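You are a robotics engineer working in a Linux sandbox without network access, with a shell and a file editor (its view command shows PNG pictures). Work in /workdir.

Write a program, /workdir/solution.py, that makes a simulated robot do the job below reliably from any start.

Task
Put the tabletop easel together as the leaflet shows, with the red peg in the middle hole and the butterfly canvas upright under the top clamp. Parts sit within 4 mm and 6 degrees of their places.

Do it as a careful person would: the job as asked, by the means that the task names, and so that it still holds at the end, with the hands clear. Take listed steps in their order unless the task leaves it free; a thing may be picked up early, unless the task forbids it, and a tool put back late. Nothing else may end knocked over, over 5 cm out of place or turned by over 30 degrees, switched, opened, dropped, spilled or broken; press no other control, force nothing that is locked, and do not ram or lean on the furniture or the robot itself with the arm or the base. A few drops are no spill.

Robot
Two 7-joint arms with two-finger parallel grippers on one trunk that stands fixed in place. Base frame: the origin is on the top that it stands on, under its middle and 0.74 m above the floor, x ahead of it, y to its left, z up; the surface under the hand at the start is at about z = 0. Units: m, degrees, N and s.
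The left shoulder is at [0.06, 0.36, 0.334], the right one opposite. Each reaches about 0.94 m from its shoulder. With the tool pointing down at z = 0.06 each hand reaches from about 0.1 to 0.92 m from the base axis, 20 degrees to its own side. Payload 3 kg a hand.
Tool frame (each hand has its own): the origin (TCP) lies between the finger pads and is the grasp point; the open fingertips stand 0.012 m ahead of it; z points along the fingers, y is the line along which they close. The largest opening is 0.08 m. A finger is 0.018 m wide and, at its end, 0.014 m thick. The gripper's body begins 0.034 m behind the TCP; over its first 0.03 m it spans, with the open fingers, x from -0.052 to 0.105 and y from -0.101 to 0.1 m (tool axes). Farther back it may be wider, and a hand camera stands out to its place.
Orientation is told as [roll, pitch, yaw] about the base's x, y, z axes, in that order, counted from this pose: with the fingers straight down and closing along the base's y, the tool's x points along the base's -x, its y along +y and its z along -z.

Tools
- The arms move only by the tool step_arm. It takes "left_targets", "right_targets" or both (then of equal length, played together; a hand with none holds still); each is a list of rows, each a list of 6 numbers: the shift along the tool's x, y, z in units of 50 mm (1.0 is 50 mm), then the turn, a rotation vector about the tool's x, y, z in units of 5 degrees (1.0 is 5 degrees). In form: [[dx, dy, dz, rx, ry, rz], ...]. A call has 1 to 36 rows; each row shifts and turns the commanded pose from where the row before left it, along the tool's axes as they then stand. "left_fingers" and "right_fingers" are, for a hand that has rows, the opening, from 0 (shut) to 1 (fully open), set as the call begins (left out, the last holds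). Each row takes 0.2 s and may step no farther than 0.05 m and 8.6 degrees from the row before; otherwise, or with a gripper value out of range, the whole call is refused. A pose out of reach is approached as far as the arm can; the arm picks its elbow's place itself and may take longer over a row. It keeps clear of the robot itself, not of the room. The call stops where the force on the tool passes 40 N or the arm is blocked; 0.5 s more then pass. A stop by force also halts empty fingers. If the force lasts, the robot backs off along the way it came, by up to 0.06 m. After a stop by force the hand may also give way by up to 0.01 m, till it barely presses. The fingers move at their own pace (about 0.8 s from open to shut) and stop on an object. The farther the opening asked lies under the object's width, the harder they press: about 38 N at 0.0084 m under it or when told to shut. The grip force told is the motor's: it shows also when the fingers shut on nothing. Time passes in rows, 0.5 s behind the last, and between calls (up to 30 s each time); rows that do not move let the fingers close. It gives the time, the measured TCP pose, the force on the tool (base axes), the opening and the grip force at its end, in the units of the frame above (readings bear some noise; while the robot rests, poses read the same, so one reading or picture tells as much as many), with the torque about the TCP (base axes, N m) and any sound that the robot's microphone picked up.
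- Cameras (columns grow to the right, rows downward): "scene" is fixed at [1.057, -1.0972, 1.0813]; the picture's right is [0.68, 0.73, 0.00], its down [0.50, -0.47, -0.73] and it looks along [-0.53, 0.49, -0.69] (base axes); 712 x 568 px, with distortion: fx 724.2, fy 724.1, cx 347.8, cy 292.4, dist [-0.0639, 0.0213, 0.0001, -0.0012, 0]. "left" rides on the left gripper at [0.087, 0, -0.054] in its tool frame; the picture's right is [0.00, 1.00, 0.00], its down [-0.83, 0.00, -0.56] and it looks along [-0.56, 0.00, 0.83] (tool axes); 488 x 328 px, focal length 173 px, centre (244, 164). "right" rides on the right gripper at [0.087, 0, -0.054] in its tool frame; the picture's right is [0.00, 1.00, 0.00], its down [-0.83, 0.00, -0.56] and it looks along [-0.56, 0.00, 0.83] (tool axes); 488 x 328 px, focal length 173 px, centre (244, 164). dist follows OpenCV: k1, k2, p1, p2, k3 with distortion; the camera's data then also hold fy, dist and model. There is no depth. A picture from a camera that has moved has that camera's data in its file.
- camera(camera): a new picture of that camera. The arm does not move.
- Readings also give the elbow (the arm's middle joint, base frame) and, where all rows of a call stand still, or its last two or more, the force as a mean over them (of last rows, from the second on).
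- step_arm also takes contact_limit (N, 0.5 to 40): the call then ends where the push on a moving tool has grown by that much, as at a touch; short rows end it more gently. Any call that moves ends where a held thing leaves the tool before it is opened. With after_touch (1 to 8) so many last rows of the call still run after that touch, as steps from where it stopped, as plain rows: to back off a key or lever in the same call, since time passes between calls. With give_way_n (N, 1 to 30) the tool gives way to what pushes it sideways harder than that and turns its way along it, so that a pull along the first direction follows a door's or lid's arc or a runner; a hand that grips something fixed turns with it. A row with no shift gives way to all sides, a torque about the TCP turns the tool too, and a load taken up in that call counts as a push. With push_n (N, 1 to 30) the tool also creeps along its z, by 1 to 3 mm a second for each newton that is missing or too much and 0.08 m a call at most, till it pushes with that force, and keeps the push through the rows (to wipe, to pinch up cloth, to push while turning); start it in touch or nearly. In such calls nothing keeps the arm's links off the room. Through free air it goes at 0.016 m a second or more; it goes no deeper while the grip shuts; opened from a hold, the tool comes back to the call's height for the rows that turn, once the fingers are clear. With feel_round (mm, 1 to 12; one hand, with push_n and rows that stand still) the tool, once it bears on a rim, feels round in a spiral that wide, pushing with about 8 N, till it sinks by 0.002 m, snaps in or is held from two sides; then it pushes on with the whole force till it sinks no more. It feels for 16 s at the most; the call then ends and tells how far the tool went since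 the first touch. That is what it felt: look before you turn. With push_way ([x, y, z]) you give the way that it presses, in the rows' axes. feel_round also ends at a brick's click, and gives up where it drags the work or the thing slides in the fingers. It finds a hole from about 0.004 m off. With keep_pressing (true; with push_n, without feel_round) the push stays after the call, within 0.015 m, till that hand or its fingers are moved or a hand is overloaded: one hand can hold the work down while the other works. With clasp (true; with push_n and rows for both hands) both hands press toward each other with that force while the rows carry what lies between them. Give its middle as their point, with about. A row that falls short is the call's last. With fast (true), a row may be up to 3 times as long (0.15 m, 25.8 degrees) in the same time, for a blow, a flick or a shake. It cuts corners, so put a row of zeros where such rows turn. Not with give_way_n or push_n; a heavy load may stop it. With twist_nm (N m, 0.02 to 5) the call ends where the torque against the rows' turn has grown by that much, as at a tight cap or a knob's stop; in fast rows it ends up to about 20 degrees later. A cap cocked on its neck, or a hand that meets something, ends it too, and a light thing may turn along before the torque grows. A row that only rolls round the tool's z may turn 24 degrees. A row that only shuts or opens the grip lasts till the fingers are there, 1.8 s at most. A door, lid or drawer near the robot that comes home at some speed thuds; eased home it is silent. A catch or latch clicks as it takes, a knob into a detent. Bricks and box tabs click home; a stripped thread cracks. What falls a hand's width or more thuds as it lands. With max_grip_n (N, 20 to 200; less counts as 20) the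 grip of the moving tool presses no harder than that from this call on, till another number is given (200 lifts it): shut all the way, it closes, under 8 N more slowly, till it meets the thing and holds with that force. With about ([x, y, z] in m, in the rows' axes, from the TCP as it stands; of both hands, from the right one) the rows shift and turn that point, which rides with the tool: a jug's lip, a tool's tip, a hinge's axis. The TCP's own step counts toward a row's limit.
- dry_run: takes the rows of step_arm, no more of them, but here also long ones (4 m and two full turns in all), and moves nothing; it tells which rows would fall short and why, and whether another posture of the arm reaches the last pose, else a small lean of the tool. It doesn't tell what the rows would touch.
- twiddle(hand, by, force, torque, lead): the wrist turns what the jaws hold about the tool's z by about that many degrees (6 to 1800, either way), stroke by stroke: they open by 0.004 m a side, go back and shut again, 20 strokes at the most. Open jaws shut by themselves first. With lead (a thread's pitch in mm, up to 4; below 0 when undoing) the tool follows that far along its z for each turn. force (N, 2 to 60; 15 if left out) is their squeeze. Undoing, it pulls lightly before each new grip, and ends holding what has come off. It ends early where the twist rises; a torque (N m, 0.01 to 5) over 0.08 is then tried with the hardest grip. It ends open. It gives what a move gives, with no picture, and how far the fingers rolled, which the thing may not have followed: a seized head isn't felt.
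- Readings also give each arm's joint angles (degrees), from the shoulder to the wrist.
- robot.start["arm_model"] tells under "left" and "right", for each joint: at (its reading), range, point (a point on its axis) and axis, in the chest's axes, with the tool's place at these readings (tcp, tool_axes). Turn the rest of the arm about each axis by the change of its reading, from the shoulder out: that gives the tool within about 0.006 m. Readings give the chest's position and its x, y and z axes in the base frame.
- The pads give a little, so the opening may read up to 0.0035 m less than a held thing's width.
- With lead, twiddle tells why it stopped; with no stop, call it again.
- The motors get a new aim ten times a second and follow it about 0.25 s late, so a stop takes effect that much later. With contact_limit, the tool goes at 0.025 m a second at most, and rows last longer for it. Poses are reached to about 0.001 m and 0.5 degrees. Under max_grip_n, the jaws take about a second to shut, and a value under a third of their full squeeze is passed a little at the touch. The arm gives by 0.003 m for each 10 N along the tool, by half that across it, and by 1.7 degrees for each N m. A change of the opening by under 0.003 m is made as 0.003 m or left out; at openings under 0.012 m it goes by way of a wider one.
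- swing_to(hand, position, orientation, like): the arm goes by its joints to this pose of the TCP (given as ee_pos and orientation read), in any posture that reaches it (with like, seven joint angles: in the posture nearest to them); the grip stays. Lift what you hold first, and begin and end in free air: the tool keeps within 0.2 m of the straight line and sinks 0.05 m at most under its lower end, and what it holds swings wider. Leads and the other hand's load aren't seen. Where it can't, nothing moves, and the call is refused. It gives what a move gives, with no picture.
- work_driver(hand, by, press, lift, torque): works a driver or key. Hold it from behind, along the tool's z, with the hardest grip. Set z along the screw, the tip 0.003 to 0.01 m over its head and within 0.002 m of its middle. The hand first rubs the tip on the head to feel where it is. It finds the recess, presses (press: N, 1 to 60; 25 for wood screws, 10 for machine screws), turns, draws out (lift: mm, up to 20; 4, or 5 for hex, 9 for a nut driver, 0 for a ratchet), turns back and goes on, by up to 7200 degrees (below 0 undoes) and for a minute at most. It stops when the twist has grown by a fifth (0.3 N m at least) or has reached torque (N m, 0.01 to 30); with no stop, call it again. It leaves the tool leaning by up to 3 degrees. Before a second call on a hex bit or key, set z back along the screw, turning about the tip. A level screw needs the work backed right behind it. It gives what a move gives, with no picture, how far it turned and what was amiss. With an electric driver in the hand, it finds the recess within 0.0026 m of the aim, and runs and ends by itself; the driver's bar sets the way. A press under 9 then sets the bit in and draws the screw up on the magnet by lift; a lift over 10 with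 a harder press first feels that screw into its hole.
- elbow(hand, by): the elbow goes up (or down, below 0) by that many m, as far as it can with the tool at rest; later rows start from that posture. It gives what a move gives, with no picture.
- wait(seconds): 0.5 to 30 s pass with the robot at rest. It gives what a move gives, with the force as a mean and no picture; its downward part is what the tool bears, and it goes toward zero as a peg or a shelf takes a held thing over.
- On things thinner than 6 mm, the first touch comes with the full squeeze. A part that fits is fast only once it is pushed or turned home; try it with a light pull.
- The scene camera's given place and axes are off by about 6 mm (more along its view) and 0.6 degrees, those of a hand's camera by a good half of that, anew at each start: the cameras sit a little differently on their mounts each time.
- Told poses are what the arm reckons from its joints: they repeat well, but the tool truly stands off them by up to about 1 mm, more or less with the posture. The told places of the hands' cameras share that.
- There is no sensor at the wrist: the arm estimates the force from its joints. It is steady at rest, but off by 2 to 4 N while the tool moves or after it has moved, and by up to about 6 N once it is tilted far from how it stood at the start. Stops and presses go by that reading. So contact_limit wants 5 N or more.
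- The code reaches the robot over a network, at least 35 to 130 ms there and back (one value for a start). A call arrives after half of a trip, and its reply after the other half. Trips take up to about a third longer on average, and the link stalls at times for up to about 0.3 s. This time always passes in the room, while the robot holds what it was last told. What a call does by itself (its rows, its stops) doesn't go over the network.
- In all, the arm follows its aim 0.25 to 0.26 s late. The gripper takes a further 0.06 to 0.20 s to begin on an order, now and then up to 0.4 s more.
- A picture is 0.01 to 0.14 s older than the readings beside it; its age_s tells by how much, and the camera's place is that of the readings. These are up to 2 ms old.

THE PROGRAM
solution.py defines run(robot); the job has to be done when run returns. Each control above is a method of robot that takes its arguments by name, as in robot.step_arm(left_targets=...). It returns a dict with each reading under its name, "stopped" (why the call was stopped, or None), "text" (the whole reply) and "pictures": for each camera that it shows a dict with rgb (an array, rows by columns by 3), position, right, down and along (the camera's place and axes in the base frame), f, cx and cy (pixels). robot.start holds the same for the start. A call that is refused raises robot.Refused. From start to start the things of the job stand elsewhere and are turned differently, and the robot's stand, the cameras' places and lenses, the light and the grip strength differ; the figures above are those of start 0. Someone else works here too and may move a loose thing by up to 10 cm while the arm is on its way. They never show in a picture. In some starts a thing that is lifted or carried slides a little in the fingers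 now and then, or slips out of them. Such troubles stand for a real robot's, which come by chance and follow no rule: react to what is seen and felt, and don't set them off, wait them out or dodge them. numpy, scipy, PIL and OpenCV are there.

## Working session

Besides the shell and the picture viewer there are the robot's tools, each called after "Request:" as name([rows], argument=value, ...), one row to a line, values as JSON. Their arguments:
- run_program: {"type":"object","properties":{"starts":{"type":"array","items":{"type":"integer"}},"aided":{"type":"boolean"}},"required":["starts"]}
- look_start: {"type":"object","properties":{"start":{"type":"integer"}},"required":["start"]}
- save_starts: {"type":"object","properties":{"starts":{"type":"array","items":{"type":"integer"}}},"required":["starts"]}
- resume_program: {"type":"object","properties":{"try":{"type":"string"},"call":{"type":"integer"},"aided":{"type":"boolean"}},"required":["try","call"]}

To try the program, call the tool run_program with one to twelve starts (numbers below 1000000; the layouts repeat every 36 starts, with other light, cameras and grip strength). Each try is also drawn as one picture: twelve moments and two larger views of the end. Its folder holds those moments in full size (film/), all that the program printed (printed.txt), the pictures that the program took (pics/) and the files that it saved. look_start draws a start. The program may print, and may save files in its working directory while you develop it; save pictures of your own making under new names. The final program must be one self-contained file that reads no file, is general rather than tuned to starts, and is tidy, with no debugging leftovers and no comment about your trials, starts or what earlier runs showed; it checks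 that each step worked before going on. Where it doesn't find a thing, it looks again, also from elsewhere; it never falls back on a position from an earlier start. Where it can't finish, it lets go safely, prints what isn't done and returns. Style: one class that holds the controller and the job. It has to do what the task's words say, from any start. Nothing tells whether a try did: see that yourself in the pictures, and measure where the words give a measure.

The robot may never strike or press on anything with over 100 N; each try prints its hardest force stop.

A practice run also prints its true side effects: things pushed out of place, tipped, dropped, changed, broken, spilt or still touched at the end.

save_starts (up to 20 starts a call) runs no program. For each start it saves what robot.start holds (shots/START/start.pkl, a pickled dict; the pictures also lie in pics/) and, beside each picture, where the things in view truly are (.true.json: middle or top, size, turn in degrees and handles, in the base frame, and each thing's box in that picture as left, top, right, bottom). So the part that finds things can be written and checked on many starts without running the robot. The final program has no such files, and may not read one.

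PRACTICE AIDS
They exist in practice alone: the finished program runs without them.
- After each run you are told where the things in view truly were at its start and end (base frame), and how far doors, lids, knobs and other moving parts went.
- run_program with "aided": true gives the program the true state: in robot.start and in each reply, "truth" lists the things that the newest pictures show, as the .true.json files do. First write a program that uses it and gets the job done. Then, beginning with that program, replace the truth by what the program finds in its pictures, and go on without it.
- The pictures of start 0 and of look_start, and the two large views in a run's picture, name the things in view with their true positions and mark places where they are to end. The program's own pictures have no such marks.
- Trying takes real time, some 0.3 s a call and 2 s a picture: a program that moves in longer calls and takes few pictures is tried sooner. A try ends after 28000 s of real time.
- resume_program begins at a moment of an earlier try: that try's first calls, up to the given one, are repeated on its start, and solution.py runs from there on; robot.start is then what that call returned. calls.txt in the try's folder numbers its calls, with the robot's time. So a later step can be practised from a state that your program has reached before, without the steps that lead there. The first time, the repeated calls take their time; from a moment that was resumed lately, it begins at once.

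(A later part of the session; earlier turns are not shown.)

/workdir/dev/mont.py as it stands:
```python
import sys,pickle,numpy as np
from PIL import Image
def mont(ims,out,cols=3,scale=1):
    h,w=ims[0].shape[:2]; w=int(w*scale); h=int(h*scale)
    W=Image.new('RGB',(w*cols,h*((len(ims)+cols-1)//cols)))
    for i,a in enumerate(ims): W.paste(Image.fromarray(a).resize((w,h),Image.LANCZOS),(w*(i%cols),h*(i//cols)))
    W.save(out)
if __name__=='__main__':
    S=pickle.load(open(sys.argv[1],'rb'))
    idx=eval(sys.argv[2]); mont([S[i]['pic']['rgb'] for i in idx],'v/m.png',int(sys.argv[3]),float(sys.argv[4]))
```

View /workdir/start0/pics/000_scene.png

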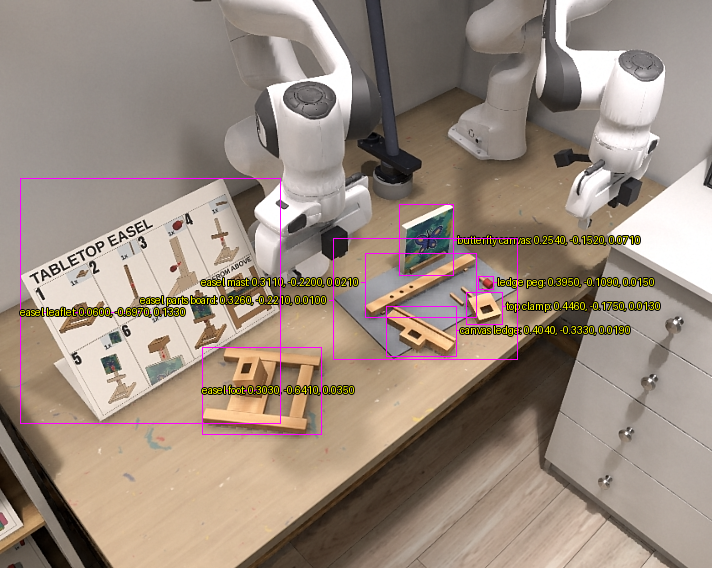

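```bash
cd /workdir && cat > dev/arm.py <<'EOF'
import numpy as np, pickle, time
from scipy.spatial.transform import Rotation
DOWN = np.diag([-1.0, 1.0, -1.0, 1.0])
def move(x=0.0, y=0.0, z=0.0):
    T = np.eye(4); T[:3, 3] = x, y, z
    return T
def turn(axis, degrees):
    T = np.eye(4); T[:3, :3] = Rotation.from_euler(axis, degrees, degrees=True).as_matrix()
    return T
class Arm:
    def __init__(self, start, hand='right'):
        model = start['arm_model'][hand]
        chest = np.eye(4); chest[:3, :3] = np.transpose(start['chest axes']); chest[:3, 3] = start['chest position']
        self.zero, self.limits = np.array(model['at']), np.array(model['range'])
        self.pivots = np.array(model['point']) @ chest[:3, :3].T + chest[:3, 3]
        axes = np.array(model['axis']) @ chest[:3, :3].T
        self.axes = axes / np.linalg.norm(axes, axis=1)[:, None]
        self.tool = chest @ move(*model['tcp'])
        self.tool[:3, :3] = Rotation.from_matrix(chest[:3, :3] @ np.transpose(model['tool_axes'])).as_matrix()
    def forward(self, Q):
        n = len(Q)
        spin = Rotation.from_rotvec((np.radians(Q - self.zero)[..., None] * self.axes).reshape(-1, 3)).as_matrix().reshape(n, 7, 3, 3)
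        R, t = np.tile(np.eye(3), (n, 1, 1)), np.zeros((n, 3))
        P, A = np.empty((2, n, 7, 3))
        for i in range(7):
            P[:, i], A[:, i] = R @ self.pivots[i] + t, R @ self.axes[i]
            R = R @ spin[:, i]
            t = P[:, i] - R @ self.pivots[i]
        T = np.tile(np.eye(4), (n, 1, 1)); T[:, :3, :3], T[:, :3, 3] = R, t
        return T @ self.tool, P, A
    def strain(self, Q):
        low, high = np.maximum(35 - (Q - self.limits[:, 0]), 0), np.maximum(35 - (self.limits[:, 1] - Q), 0)
        w = np.array([0.3, 0, 1, 0, 0.4, 0, 0]) / 90**2
        return ((low**2 + high**2) / 20**2 + w * Q**2).sum(1), 2 * ((high - low) / 20**2 + w * Q)
    def inverse(self, goals, Q, relax=1.0, steps=50):
        Q = np.array(Q, float)
        for step in range(steps):
            T, P, A = self.forward(Q)
            e = np.c_[goals[:, :3, 3] - T[:, :3, 3], 0.25 * Rotation.from_matrix(goals[:, :3, :3] @ T[:, :3, :3].transpose(0, 2, 1)).as_rotvec()]
            J = np.concatenate([np.cross(A, T[:, None, :3, 3] - P), 0.25 * A], axis=2)
            pinv = J @ np.linalg.inv(J.transpose(0, 2, 1) @ J + 3e-4 * np.eye(6))
            ease = -np.clip(3 * self.strain(Q)[1], -.1, .1) * relax * (step < steps - 6)
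            d = ease + (pinv @ (e - (ease[:, None] @ J)[:, 0])[..., None])[..., 0]
            d *= np.minimum(1, 0.4 / (np.abs(d).max(1, keepdims=True) + 1e-9))
            Q = np.clip(Q + np.degrees(d), self.limits[:, 0] + 2, self.limits[:, 1] - 2)
        return Q, np.abs(e).max(1) < 5e-4
SEEDS = np.array([[a, -10, 0, 120, b, 60, c] for a in (-40, 30) for b in (-70, 0, 70) for c in (-150, -45, 60)], float)
def best(arm, T, q0=None):
    Q, ok = arm.inverse(np.tile(T, (len(SEEDS), 1, 1)), SEEDS)
    c = arm.strain(Q)[0] + np.where(ok, 0, 1e3)
    if q0 is not None: c += (((Q - q0) / 120)**2).sum(1)
    i = c.argmin(); return Q[i], c[i]
def view(c, psi, tilt):
    return move(*c) @ turn('z', psi) @ turn('y', tilt) @ DOWN @ move(-.087, 0, .054)
EOF
cat > dev/t.py <<'EOF'
import sys; sys.path.insert(0,'dev')
from arm import *
np.set_printoptions(suppress=True,linewidth=160)
st=pickle.load(open('shots/27/start.pkl','rb')); A=Arm(st)
q=np.array(st['right_joint angles']); print(q,A.limits.T)
for c,psi,t in [((.36,-.58,.38),-20,15),((.42,-.52,.34),-95,15),((.38,-.28,.38),15,15),((.42,-.12,.34),-45,15),((.42,-.27,.32),95,15),((.40,-.62,.32),70,15),
   ((.34,-.58,.36),0,20),((.36,-.42,.30),-90,10),((.36,-.70,.28),90,5),((.36,-.36,.28),90,5),((.36,-.2,.36),0,20),((.38,-.05,.28),-90,5),((.50,-.6,.3),-150,0),((.50,-.25,.3),150,0)]:
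    t0=time.time(); T=view(c,psi,t); q,cost=best(A,T,q); P=A.forward(q[None])[1][0]
    print(c,psi,q.round(),round(cost,2),'tcp',T[:3,3].round(2),'elbow',P[3].round(2),'wrist',P[4].round(2),round(time.time()-t0,2))
import glob
for s in range(0,36,3):
    st=pickle.load(open(f'shots/{s}/start.pkl','rb')); print(s,st['right_ee_pos'],st['right_joint angles'],st['left_ee_pos'],st['left_joint angles'],st['chest position'])
EOF
python3 dev/t.py
```

```text
[-24.7 -23.2  -0.4 138.6  -0.1  64.6 -25. ] [[-164.  -99. -164.    6. -164.  -33. -209.]
 [ 164.   99.  164.  174.  164.  179.  119.]]
(0.36, -0.58, 0.38) -20 [-27.  -8.  -5. 130.  -4.  73. -10.] 0.07 tcp [ 0.43 -0.6   0.31] elbow [ 0.09 -0.38  0.66] wrist [ 0.4  -0.58  0.53] 0.01
(0.42, -0.52, 0.34) -95 [-31. -12.  -7. 142.  13.  59.  50.] 0.37 tcp [ 0.41 -0.59  0.27] elbow [ 0.07 -0.38  0.66] wrist [ 0.35 -0.58  0.48] 0.01
(0.38, -0.28, 0.38) 15 [  5. -15.   8. 137.   2.  73.  -2.] 0.33 tcp [ 0.45 -0.26  0.31] elbow [ 0.06 -0.35  0.66] wrist [ 0.42 -0.27  0.53] 0.01
(0.42, -0.12, 0.34) -45 [ 11.  -8.  10. 137.  18.  58.  55.] 0.3 tcp [ 0.47 -0.17  0.27] elbow [ 0.09 -0.34  0.66] wrist [ 0.42 -0.22  0.48] 0.01
(0.42, -0.27, 0.32) 95 [ 25. -17.   5. 150. -15.  54. -56.] 1.31 tcp [ 0.41 -0.2   0.25] elbow [ 0.04 -0.36  0.66] wrist [ 0.34 -0.2   0.46] 0.01
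(0.4, -0.62, 0.32) 70 [ -8. -17. -15. 150. -26.  48. -75.] 0.53 tcp [ 0.42 -0.55  0.25] elbow [ 0.04 -0.38  0.66] wrist [ 0.35 -0.5   0.45] 0.01
(0.34, -0.58, 0.36) 0 [-18. -10. -11. 136. -12.  72. -22.] 0.3 tcp [ 0.4  -0.58  0.28] elbow [ 0.08 -0.38  0.66] wrist [ 0.4  -0.55  0.5 ] 0.02
(0.36, -0.42, 0.3) -90 [-30. -28.   2. 162.  12.  51.  54.] 1.91 tcp [ 0.36 -0.5   0.23] elbow [-0.   -0.32  0.65] wrist [ 0.29 -0.48  0.44] 0.02
(0.36, -0.7, 0.28) 90 [ -20.  -18.  -21.  157.  -17.   38. -117.] 3.01 tcp [ 0.36 -0.62  0.22] elbow [ 0.03 -0.38  0.66] wrist [ 0.28 -0.56  0.42] 0.01
(0.36, -0.36, 0.28) 90 [ 13. -32.   5. 168.  -3.  46. -71.] 2.43 tcp [ 0.36 -0.28  0.22] elbow [-0.04 -0.37  0.65] wrist [ 0.28 -0.29  0.43] 0.01
(0.36, -0.2, 0.36) 0 [ 12. -11.   8. 137.   9.  73.  16.] 0.7 tcp [ 0.42 -0.2   0.28] elbow [ 0.08 -0.34  0.66] wrist [ 0.41 -0.22  0.5 ] 0.01
(0.38, -0.05, 0.28) -90 [-26. -35.  63. 154.  47.  51.  90.] 2.16 tcp [ 0.38 -0.13  0.22] elbow [-0.04 -0.23  0.61] wrist [ 0.29 -0.15  0.42] 0.01
(0.5, -0.6, 0.3) -150 [-63.  -9.  25. 141.   5.  47. 108.] 2.13 tcp [ 0.42 -0.64  0.25] elbow [ 0.1  -0.37  0.66] wrist [ 0.36 -0.59  0.45] 0.01
(0.5, -0.25, 0.3) 150 [  15.  -19.    8.  153.    4.   46. -130.] 4.92 tcp [ 0.42 -0.21  0.25] elbow [ 0.03 -0.36  0.66] wrist [ 0.34 -0.24  0.45] 0.02
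0 [0.391, -0.5667, 0.3408] [-10.1, -30.1, -20.0, 145.4, -11.0, 63.5, -22.6] [0.5901, -0.0774, 0.2996] [35.6, 26.2, 4.8, 87.0, -2.3, 66.8, 40.8] [0.0001, -0.0, 0.334]
3 [0.4062, -0.5549, 0.3094] [-30.5, -24.8, 1.0, 147.7, 0.5, 57.1, -29.8] [0.556, -0.0627, 0.3298] [36.8, 18.4, 4.2, 94.1, -1.5, 67.7, 41.3] [-0.0001, -0.0002, 0.3341]
6 [0.4552, -0.4942, 0.2985] [12.0, -23.3, -29.8, 145.1, -13.6, 56.2, -8.0] [0.5518, -0.0951, 0.2832] [38.8, 23.7, 4.7, 93.3, -2.1, 63.1, 44.0] [-0.0001, -0.0002, 0.334]
9 [0.3672, -0.5626, 0.2584] [-35.4, -26.0, 2.0, 156.9, 1.2, 49.1, -34.3] [0.4847, -0.0015, 0.3549] [34.3, 0.9, 6.1, 114.0, -0.1, 65.2, 40.5] [-0.0002, -0.0001, 0.3341]
12 [0.4227, -0.5556, 0.3595] [-28.0, -25.0, -0.3, 140.1, -0.2, 64.8, -28.3] [0.5852, -0.0574, 0.2625] [34.9, 25.0, 4.2, 94.5, -2.0, 60.7, 39.7] [0.0001, -0.0001, 0.334]
15 [0.4339, -0.5366, 0.302] [-25.8, -21.3, 0.5, 145.8, 0.2, 55.5, -25.4] [0.5501, -0.102, 0.2802] [12.0, 29.5, 38.1, 92.0, -19.5, 65.2, 54.8] [-0.0, -0.0001, 0.334]
18 [0.3776, -0.463, 0.3444] [-17.8, -39.8, -0.1, 153.4, -0.1, 66.4, -17.9] [0.5572, -0.0543, 0.3576] [33.4, 16.7, 7.4, 92.6, -2.2, 70.8, 41.2] [-0.0, 0.0, 0.334]
21 [0.4196, -0.4744, 0.3597] [-17.0, -31.6, -0.7, 145.4, -0.2, 66.2, -17.4] [0.5556, -0.0683, 0.3553] [34.6, 18.3, 7.3, 90.7, -2.4, 71.1, 42.3] [-0.0002, -0.0, 0.334]
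24 [0.4232, -0.522, 0.342] [-24.2, -26.9, 0.2, 144.4, 0.1, 62.5, -24.1] [0.5564, -0.0614, 0.3011] [33.9, 19.5, 7.4, 97.1, -2.7, 63.6, 42.0] [-0.0001, 0.0001, 0.334]
27 [0.4421, -0.539, 0.3596] [-24.7, -23.2, -0.4, 138.6, -0.1, 64.6, -25.0] [0.5504, -0.0995, 0.3438] [38.3, 21.9, 5.9, 87.0, -2.4, 71.2, 44.4] [0.0001, -0.0, 0.3341]
30 [0.3505, -0.4186, 0.2971] [3.7, -47.1, -15.1, 163.7, -12.4, 62.9, -1.0] [0.5737, -0.0248, 0.3343] [33.2, 16.3, 4.1, 96.5, -1.2, 67.2, 37.6] [-0.0, -0.0, 0.334]
33 [0.352, -0.5405, 0.2753] [-36.1, -33.1, 4.6, 159.4, 3.1, 53.7, -34.2] [0.5512, -0.003, 0.2815] [32.9, 13.5, 3.8, 108.6, -1.1, 58.0, 37.2] [-0.0002, -0.0, 0.3341]
```

```bash
cd /workdir && cat > dev/e5.py <<'EOF'
def run(robot):
    A=Arm(robot.start); last=dict(robot.start); shots=[]
    def swing(h,T,like):
        o=Rotation.from_matrix((T@DOWN)[:3,:3]).as_euler('xyz',degrees=True)
        try:
            r=robot.swing_to(hand=h,position=T[:3,3].tolist(),orientation=o.tolist(),like=list(map(float,like))); last.update(r)
            if r['stopped']: print('stopped',r['stopped'])
        except robot.Refused as x: print('refused',x)
    def shot(cam):
        r=robot.camera(camera=cam)
        shots.append(dict(pic=r['pictures'][cam],cam=cam,truth=r.get('truth'),read={k:v for k,v in last.items() if k not in('pictures','arm_model','truth')}))
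    swing('left',move(.55,.17,.55)@DOWN,[22,0,0,85,0,95,22])
    for c,psi,t in [((.42,-.55,.33),-95,15),((.35,-.58,.38),-10,20),((.40,-.62,.32),70,15),((.42,-.27,.32),95,15),((.37,-.26,.38),10,20),((.42,-.12,.33),-55,15)]:
        T=view(c,psi,t); q,cost=best(A,T,np.array(last['right_joint angles'])); swing('right',T,q); shot('right')
    pickle.dump(dict(shots=shots,start=robot.start),open('survey.pkl','wb'))
EOF
cat dev/arm.py dev/e5.py > solution.py
```

```text
(no output)
```

Request:
run_program(starts=[36,37,38,39,40,41,42,43,44,45,46,47], aided=true)

```text
start 36: the program ran to its end; ended at 15 s after 13 calls; force stops 0; side effects: none; picture: runs/007_start36/film.png
truly, at the start (base frame, m): easel foot middle [0.303, -0.641, 0.035], turned 130.0 degrees; easel mast middle [0.311, -0.22, 0.021], turned 173.0 degrees; ledge peg middle [0.395, -0.109, 0.015], turned 83.0 degrees; canvas ledge middle [0.404, -0.333, 0.019], turned -171.0 degrees; butterfly canvas middle [0.254, -0.152, 0.071], turned 83.0 degrees; top clamp middle [0.446, -0.175, 0.013], turned -111.0 degrees; easel parts board middle [0.326, -0.221, 0.01], turned 83.0 degrees
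truly, at the end (base frame, m): easel foot middle [0.303, -0.641, 0.035], turned 130.0 degrees; easel mast middle [0.311, -0.22, 0.021], turned 173.0 degrees; ledge peg middle [0.395, -0.109, 0.015], turned 83.0 degrees; canvas ledge middle [0.404, -0.333, 0.019], turned -171.0 degrees; butterfly canvas middle [0.254, -0.152, 0.071], turned 83.0 degrees; top clamp middle [0.446, -0.175, 0.013], turned -111.0 degrees; easel parts board middle [0.326, -0.221, 0.01], turned 83.0 degrees

start 37: the program ran to its end; ended at 15 s after 13 calls; force stops 0; side effects: none; picture: runs/007_start37/film.png
truly, at the start (base frame, m): easel foot middle [0.288, -0.539, 0.035], turned -78.0 degrees; easel mast middle [0.289, -0.164, 0.021], turned 178.0 degrees; ledge peg middle [0.363, -0.047, 0.015], turned 88.0 degrees; canvas ledge middle [0.389, -0.307, 0.019], turned 168.0 degrees; butterfly canvas middle [0.227, -0.101, 0.071], turned 88.0 degrees; top clamp middle [0.368, -0.115, 0.02], turned 88.0 degrees; easel parts board middle [0.304, -0.164, 0.01], turned 88.0 degrees
truly, at the end (base frame, m): easel foot middle [0.288, -0.539, 0.035], turned -78.0 degrees; easel mast middle [0.289, -0.164, 0.021], turned 178.0 degrees; ledge peg middle [0.363, -0.047, 0.015], turned 88.0 degrees; canvas ledge middle [0.389, -0.307, 0.019], turned 168.0 degrees; butterfly canvas middle [0.227, -0.101, 0.071], turned 88.0 degrees; top clamp middle [0.368, -0.115, 0.02], turned 88.0 degrees; easel parts board middle [0.304, -0.164, 0.01], turned 88.0 degrees

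start 38: the program ran to its end; ended at 14 s after 13 calls; force stops 0; side effects: none; picture: runs/007_start38/film.png
truly, at the start (base frame, m): easel foot middle [0.358, -0.556, 0.035], turned 71.0 degrees; easel mast middle [0.324, -0.215, 0.021], turned 178.0 degrees; ledge peg middle [0.396, -0.097, 0.015], turned 88.0 degrees; canvas ledge middle [0.401, -0.297, 0.019], turned 88.0 degrees; butterfly canvas middle [0.261, -0.153, 0.071], turned 88.0 degrees; top clamp middle [0.432, -0.161, 0.019], turned 105.0 degrees; easel parts board middle [0.339, -0.215, 0.01], turned 88.0 degrees
truly, at the end (base frame, m): easel foot middle [0.358, -0.556, 0.035], turned 71.0 degrees; easel mast middle [0.324, -0.215, 0.021], turned 178.0 degrees; ledge peg middle [0.396, -0.097, 0.015], turned 88.0 degrees; canvas ledge middle [0.401, -0.297, 0.019], turned 88.0 degrees; butterfly canvas middle [0.261, -0.153, 0.071], turned 88.0 degrees; top clamp middle [0.432, -0.161, 0.019], turned 105.0 degrees; easel parts board middle [0.339, -0.215, 0.01], turned 88.0 degrees

start 39: the program ran to its end; ended at 15 s after 13 calls; force stops 0; side effects: none; picture: runs/007_start39/film.png
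truly, at the start (base frame, m): easel foot middle [0.322, -0.592, 0.035], turned -76.0 degrees; easel mast middle [0.264, -0.178, 0.021], turned 174.0 degrees; ledge peg middle [0.345, -0.065, 0.015], turned 84.0 degrees; canvas ledge middle [0.353, -0.278, 0.019], turned -69.0 degrees; butterfly canvas middle [0.205, -0.111, 0.071], turned 84.0 degrees; top clamp middle [0.391, -0.143, 0.016], turned 139.0 degrees; easel parts board middle [0.279, -0.179, 0.01], turned 84.0 degrees
truly, at the end (base frame, m): easel foot middle [0.322, -0.592, 0.035], turned -76.0 degrees; easel mast middle [0.264, -0.178, 0.021], turned 174.0 degrees; ledge peg middle [0.345, -0.065, 0.015], turned 84.0 degrees; canvas ledge middle [0.353, -0.278, 0.019], turned -69.0 degrees; butterfly canvas middle [0.205, -0.111, 0.071], turned 84.0 degrees; top clamp middle [0.391, -0.143, 0.016], turned 139.0 degrees; easel parts board middle [0.279, -0.179, 0.01], turned 84.0 degrees

start 40: the program ran to its end; ended at 16 s after 13 calls; force stops 0; side effects: none; picture: runs/007_start40/film.png
truly, at the start (base frame, m): easel foot middle [0.279, -0.574, 0.035], turned 27.0 degrees; easel mast middle [0.292, -0.161, 0.021], turned -177.0 degrees; ledge peg middle [0.355, -0.038, 0.015], turned 93.0 degrees; canvas ledge middle [0.415, -0.31, 0.019], turned -49.0 degrees; butterfly canvas middle [0.224, -0.104, 0.071], turned 93.0 degrees; top clamp middle [0.41, -0.131, 0.017], turned 42.0 degrees; easel parts board middle [0.307, -0.16, 0.01], turned 93.0 degrees
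truly, at the end (base frame, m): easel foot middle [0.279, -0.574, 0.035], turned 27.0 degrees; easel mast middle [0.292, -0.161, 0.021], turned -177.0 degrees; ledge peg middle [0.355, -0.038, 0.015], turned 93.0 degrees; canvas ledge middle [0.415, -0.31, 0.019], turned -49.0 degrees; butterfly canvas middle [0.224, -0.104, 0.071], turned 93.0 degrees; top clamp middle [0.41, -0.131, 0.017], turned 42.0 degrees; easel parts board middle [0.307, -0.16, 0.01], turned 93.0 degrees

start 41: the program ran to its end; ended at 15 s after 13 calls; force stops 0; side effects: none; picture: runs/007_start41/film.png
truly, at the start (base frame, m): easel foot middle [0.241, -0.554, 0.035], turned -130.0 degrees; easel mast middle [0.238, -0.21, 0.021], turned -177.0 degrees; ledge peg middle [0.301, -0.087, 0.015], turned 93.0 degrees; canvas ledge middle [0.326, -0.309, 0.019], turned -74.0 degrees; butterfly canvas middle [0.17, -0.153, 0.071], turned 93.0 degrees; top clamp middle [0.358, -0.158, 0.015], turned -149.0 degrees; easel parts board middle [0.253, -0.209, 0.01], turned 93.0 degrees
truly, at the end (base frame, m): easel foot middle [0.241, -0.554, 0.035], turned -130.0 degrees; easel mast middle [0.238, -0.21, 0.021], turned -177.0 degrees; ledge peg middle [0.301, -0.087, 0.015], turned 93.0 degrees; canvas ledge middle [0.326, -0.309, 0.019], turned -74.0 degrees; butterfly canvas middle [0.17, -0.153, 0.071], turned 93.0 degrees; top clamp middle [0.358, -0.158, 0.015], turned -149.0 degrees; easel parts board middle [0.253, -0.209, 0.01], turned 93.0 degrees

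start 42: the program ran to its end; ended at 16 s after 13 calls; force stops 0; side effects: none; picture: runs/007_start42/film.png
truly, at the start (base frame, m): easel foot middle [0.333, -0.565, 0.035], turned -136.0 degrees; easel mast middle [0.309, -0.209, 0.021], turned 175.0 degrees; ledge peg middle [0.388, -0.095, 0.015], turned 85.0 degrees; canvas ledge middle [0.409, -0.312, 0.019], turned 145.0 degrees; butterfly canvas middle [0.249, -0.144, 0.071], turned 85.0 degrees; top clamp middle [0.408, -0.2, 0.019], turned 86.0 degrees; easel leaflet middle [0.054, -0.682, 0.133], turned 85.0 degrees; easel parts board middle [0.324, -0.21, 0.01], turned 85.0 degrees
truly, at the end (base frame, m): easel foot middle [0.333, -0.565, 0.035], turned -136.0 degrees; easel mast middle [0.309, -0.209, 0.021], turned 175.0 degrees; ledge peg middle [0.388, -0.095, 0.015], turned 85.0 degrees; canvas ledge middle [0.409, -0.312, 0.019], turned 145.0 degrees; butterfly canvas middle [0.249, -0.144, 0.071], turned 85.0 degrees; top clamp middle [0.408, -0.2, 0.019], turned 86.0 degrees; easel parts board middle [0.324, -0.21, 0.01], turned 85.0 degrees

start 43: the program ran to its end; ended at 14 s after 13 calls; force stops 0; side effects: none; picture: runs/007_start43/film.png
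truly, at the start (base frame, m): easel foot middle [0.274, -0.624, 0.035], turned -105.0 degrees; easel mast middle [0.338, -0.248, 0.021], turned 178.0 degrees; ledge peg middle [0.412, -0.131, 0.015], turned 88.0 degrees; canvas ledge middle [0.443, -0.314, 0.019], turned -159.0 degrees; butterfly canvas middle [0.276, -0.186, 0.071], turned 88.0 degrees; top clamp middle [0.436, -0.208, 0.019], turned 69.0 degrees; easel parts board middle [0.353, -0.249, 0.01], turned 88.0 degrees
truly, at the end (base frame, m): easel foot middle [0.274, -0.624, 0.035], turned -105.0 degrees; easel mast middle [0.338, -0.248, 0.021], turned 178.0 degrees; ledge peg middle [0.412, -0.131, 0.015], turned 88.0 degrees; canvas ledge middle [0.443, -0.314, 0.019], turned -159.0 degrees; butterfly canvas middle [0.276, -0.186, 0.071], turned 88.0 degrees; top clamp middle [0.436, -0.208, 0.019], turned 69.0 degrees; easel parts board middle [0.353, -0.249, 0.01], turned 88.0 degrees

start 44: the program ran to its end; ended at 15 s after 13 calls; force stops 0; side effects: none; picture: runs/007_start44/film.png
truly, at the start (base frame, m): easel foot middle [0.282, -0.556, 0.035], turned 135.0 degrees; easel mast middle [0.225, -0.236, 0.021], turned -177.0 degrees; ledge peg middle [0.287, -0.113, 0.015], turned 93.0 degrees; canvas ledge middle [0.308, -0.312, 0.019], turned 93.0 degrees; butterfly canvas middle [0.156, -0.18, 0.071], turned 93.0 degrees; top clamp middle [0.298, -0.18, 0.02], turned 93.0 degrees
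truly, at the end (base frame, m): easel foot middle [0.282, -0.556, 0.035], turned 135.0 degrees; easel mast middle [0.225, -0.236, 0.021], turned -177.0 degrees; ledge peg middle [0.287, -0.113, 0.015], turned 93.0 degrees; canvas ledge middle [0.308, -0.312, 0.019], turned 93.0 degrees; butterfly canvas middle [0.156, -0.18, 0.071], turned 93.0 degrees; top clamp middle [0.298, -0.18, 0.02], turned 93.0 degrees; easel parts board middle [0.24, -0.236, 0.01], turned 93.0 degrees

start 45: the program ran to its end; ended at 17 s after 13 calls; force stops 0; side effects: none; picture: runs/007_start45/film.png
truly, at the start (base frame, m): easel foot middle [0.305, -0.605, 0.035], turned -154.0 degrees; easel mast middle [0.297, -0.212, 0.021], turned -174.0 degrees; ledge peg middle [0.353, -0.085, 0.015], turned 96.0 degrees; canvas ledge middle [0.384, -0.283, 0.019], turned 96.0 degrees; butterfly canvas middle [0.226, -0.159, 0.071], turned 96.0 degrees; top clamp middle [0.367, -0.152, 0.02], turned 96.0 degrees; easel parts board middle [0.312, -0.21, 0.01], turned 96.0 degrees; easel leaflet middle [0.036, -0.706, 0.133], turned 91.0 degrees
truly, at the end (base frame, m): easel foot middle [0.305, -0.605, 0.035], turned -154.0 degrees; easel mast middle [0.297, -0.212, 0.021], turned -174.0 degrees; ledge peg middle [0.353, -0.085, 0.015], turned 96.0 degrees; canvas ledge middle [0.384, -0.283, 0.019], turned 96.0 degrees; butterfly canvas middle [0.226, -0.159, 0.071], turned 96.0 degrees; top clamp middle [0.367, -0.152, 0.02], turned 96.0 degrees; easel parts board middle [0.312, -0.21, 0.01], turned 96.0 degrees

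start 46: the program ran to its end; ended at 15 s after 13 calls; force stops 0; side effects: none; picture: runs/007_start46/film.png
truly, at the start (base frame, m): easel foot middle [0.319, -0.555, 0.035], turned 70.0 degrees; easel mast middle [0.315, -0.207, 0.021], turned -177.0 degrees; ledge peg middle [0.378, -0.083, 0.015], turned 93.0 degrees; canvas ledge middle [0.399, -0.282, 0.019], turned 93.0 degrees; butterfly canvas middle [0.247, -0.15, 0.071], turned 93.0 degrees; top clamp middle [0.422, -0.144, 0.018], turned -162.0 degrees; easel parts board middle [0.33, -0.206, 0.01], turned 93.0 degrees
truly, at the end (base frame, m): easel foot middle [0.319, -0.555, 0.035], turned 70.0 degrees; easel mast middle [0.315, -0.207, 0.021], turned -177.0 degrees; ledge peg middle [0.378, -0.083, 0.015], turned 93.0 degrees; canvas ledge middle [0.399, -0.282, 0.019], turned 93.0 degrees; butterfly canvas middle [0.247, -0.15, 0.071], turned 93.0 degrees; top clamp middle [0.422, -0.144, 0.018], turned -162.0 degrees; easel parts board middle [0.33, -0.206, 0.01], turned 93.0 degrees

start 47: the program ran to its end; ended at 17 s after 13 calls; force stops 0; side effects: none; picture: runs/007_start47/film.png
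truly, at the start (base frame, m): easel foot middle [0.313, -0.553, 0.035], turned 65.0 degrees; easel mast middle [0.277, -0.169, 0.021], turned 174.0 degrees; ledge peg middle [0.358, -0.057, 0.015], turned 84.0 degrees; canvas ledge middle [0.384, -0.243, 0.019], turned -42.0 degrees; butterfly canvas middle [0.219, -0.102, 0.071], turned 84.0 degrees; top clamp middle [0.358, -0.126, 0.02], turned 84.0 degrees; easel parts board middle [0.292, -0.171, 0.01], turned 84.0 degrees
truly, at the end (base frame, m): easel foot middle [0.313, -0.553, 0.035], turned 65.0 degrees; easel mast middle [0.277, -0.169, 0.021], turned 174.0 degrees; ledge peg middle [0.358, -0.057, 0.015], turned 84.0 degrees; canvas ledge middle [0.384, -0.243, 0.019], turned -42.0 degrees; butterfly canvas middle [0.219, -0.102, 0.071], turned 84.0 degrees; top clamp middle [0.358, -0.126, 0.02], turned 84.0 degrees; easel parts board middle [0.292, -0.171, 0.01], turned 84.0 degrees
```

```bash
cd /workdir && cat > dev/t.py <<'EOF'
import sys; sys.path.insert(0,'dev')
from mont import *
ims=[]
for s in range(36,48):
    S=pickle.load(open(f'runs/007_start{s}/survey.pkl','rb'))['shots']
    if s==36: mont([x['pic']['rgb'] for x in S],'v/m2.png',3,1)
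    ims.append(S[[1,4,3,0][s%4]]['pic']['rgb'])
mont(ims,'v/m.png',3,1)
EOF
python3 dev/t.py
```

```text
(no output)
```

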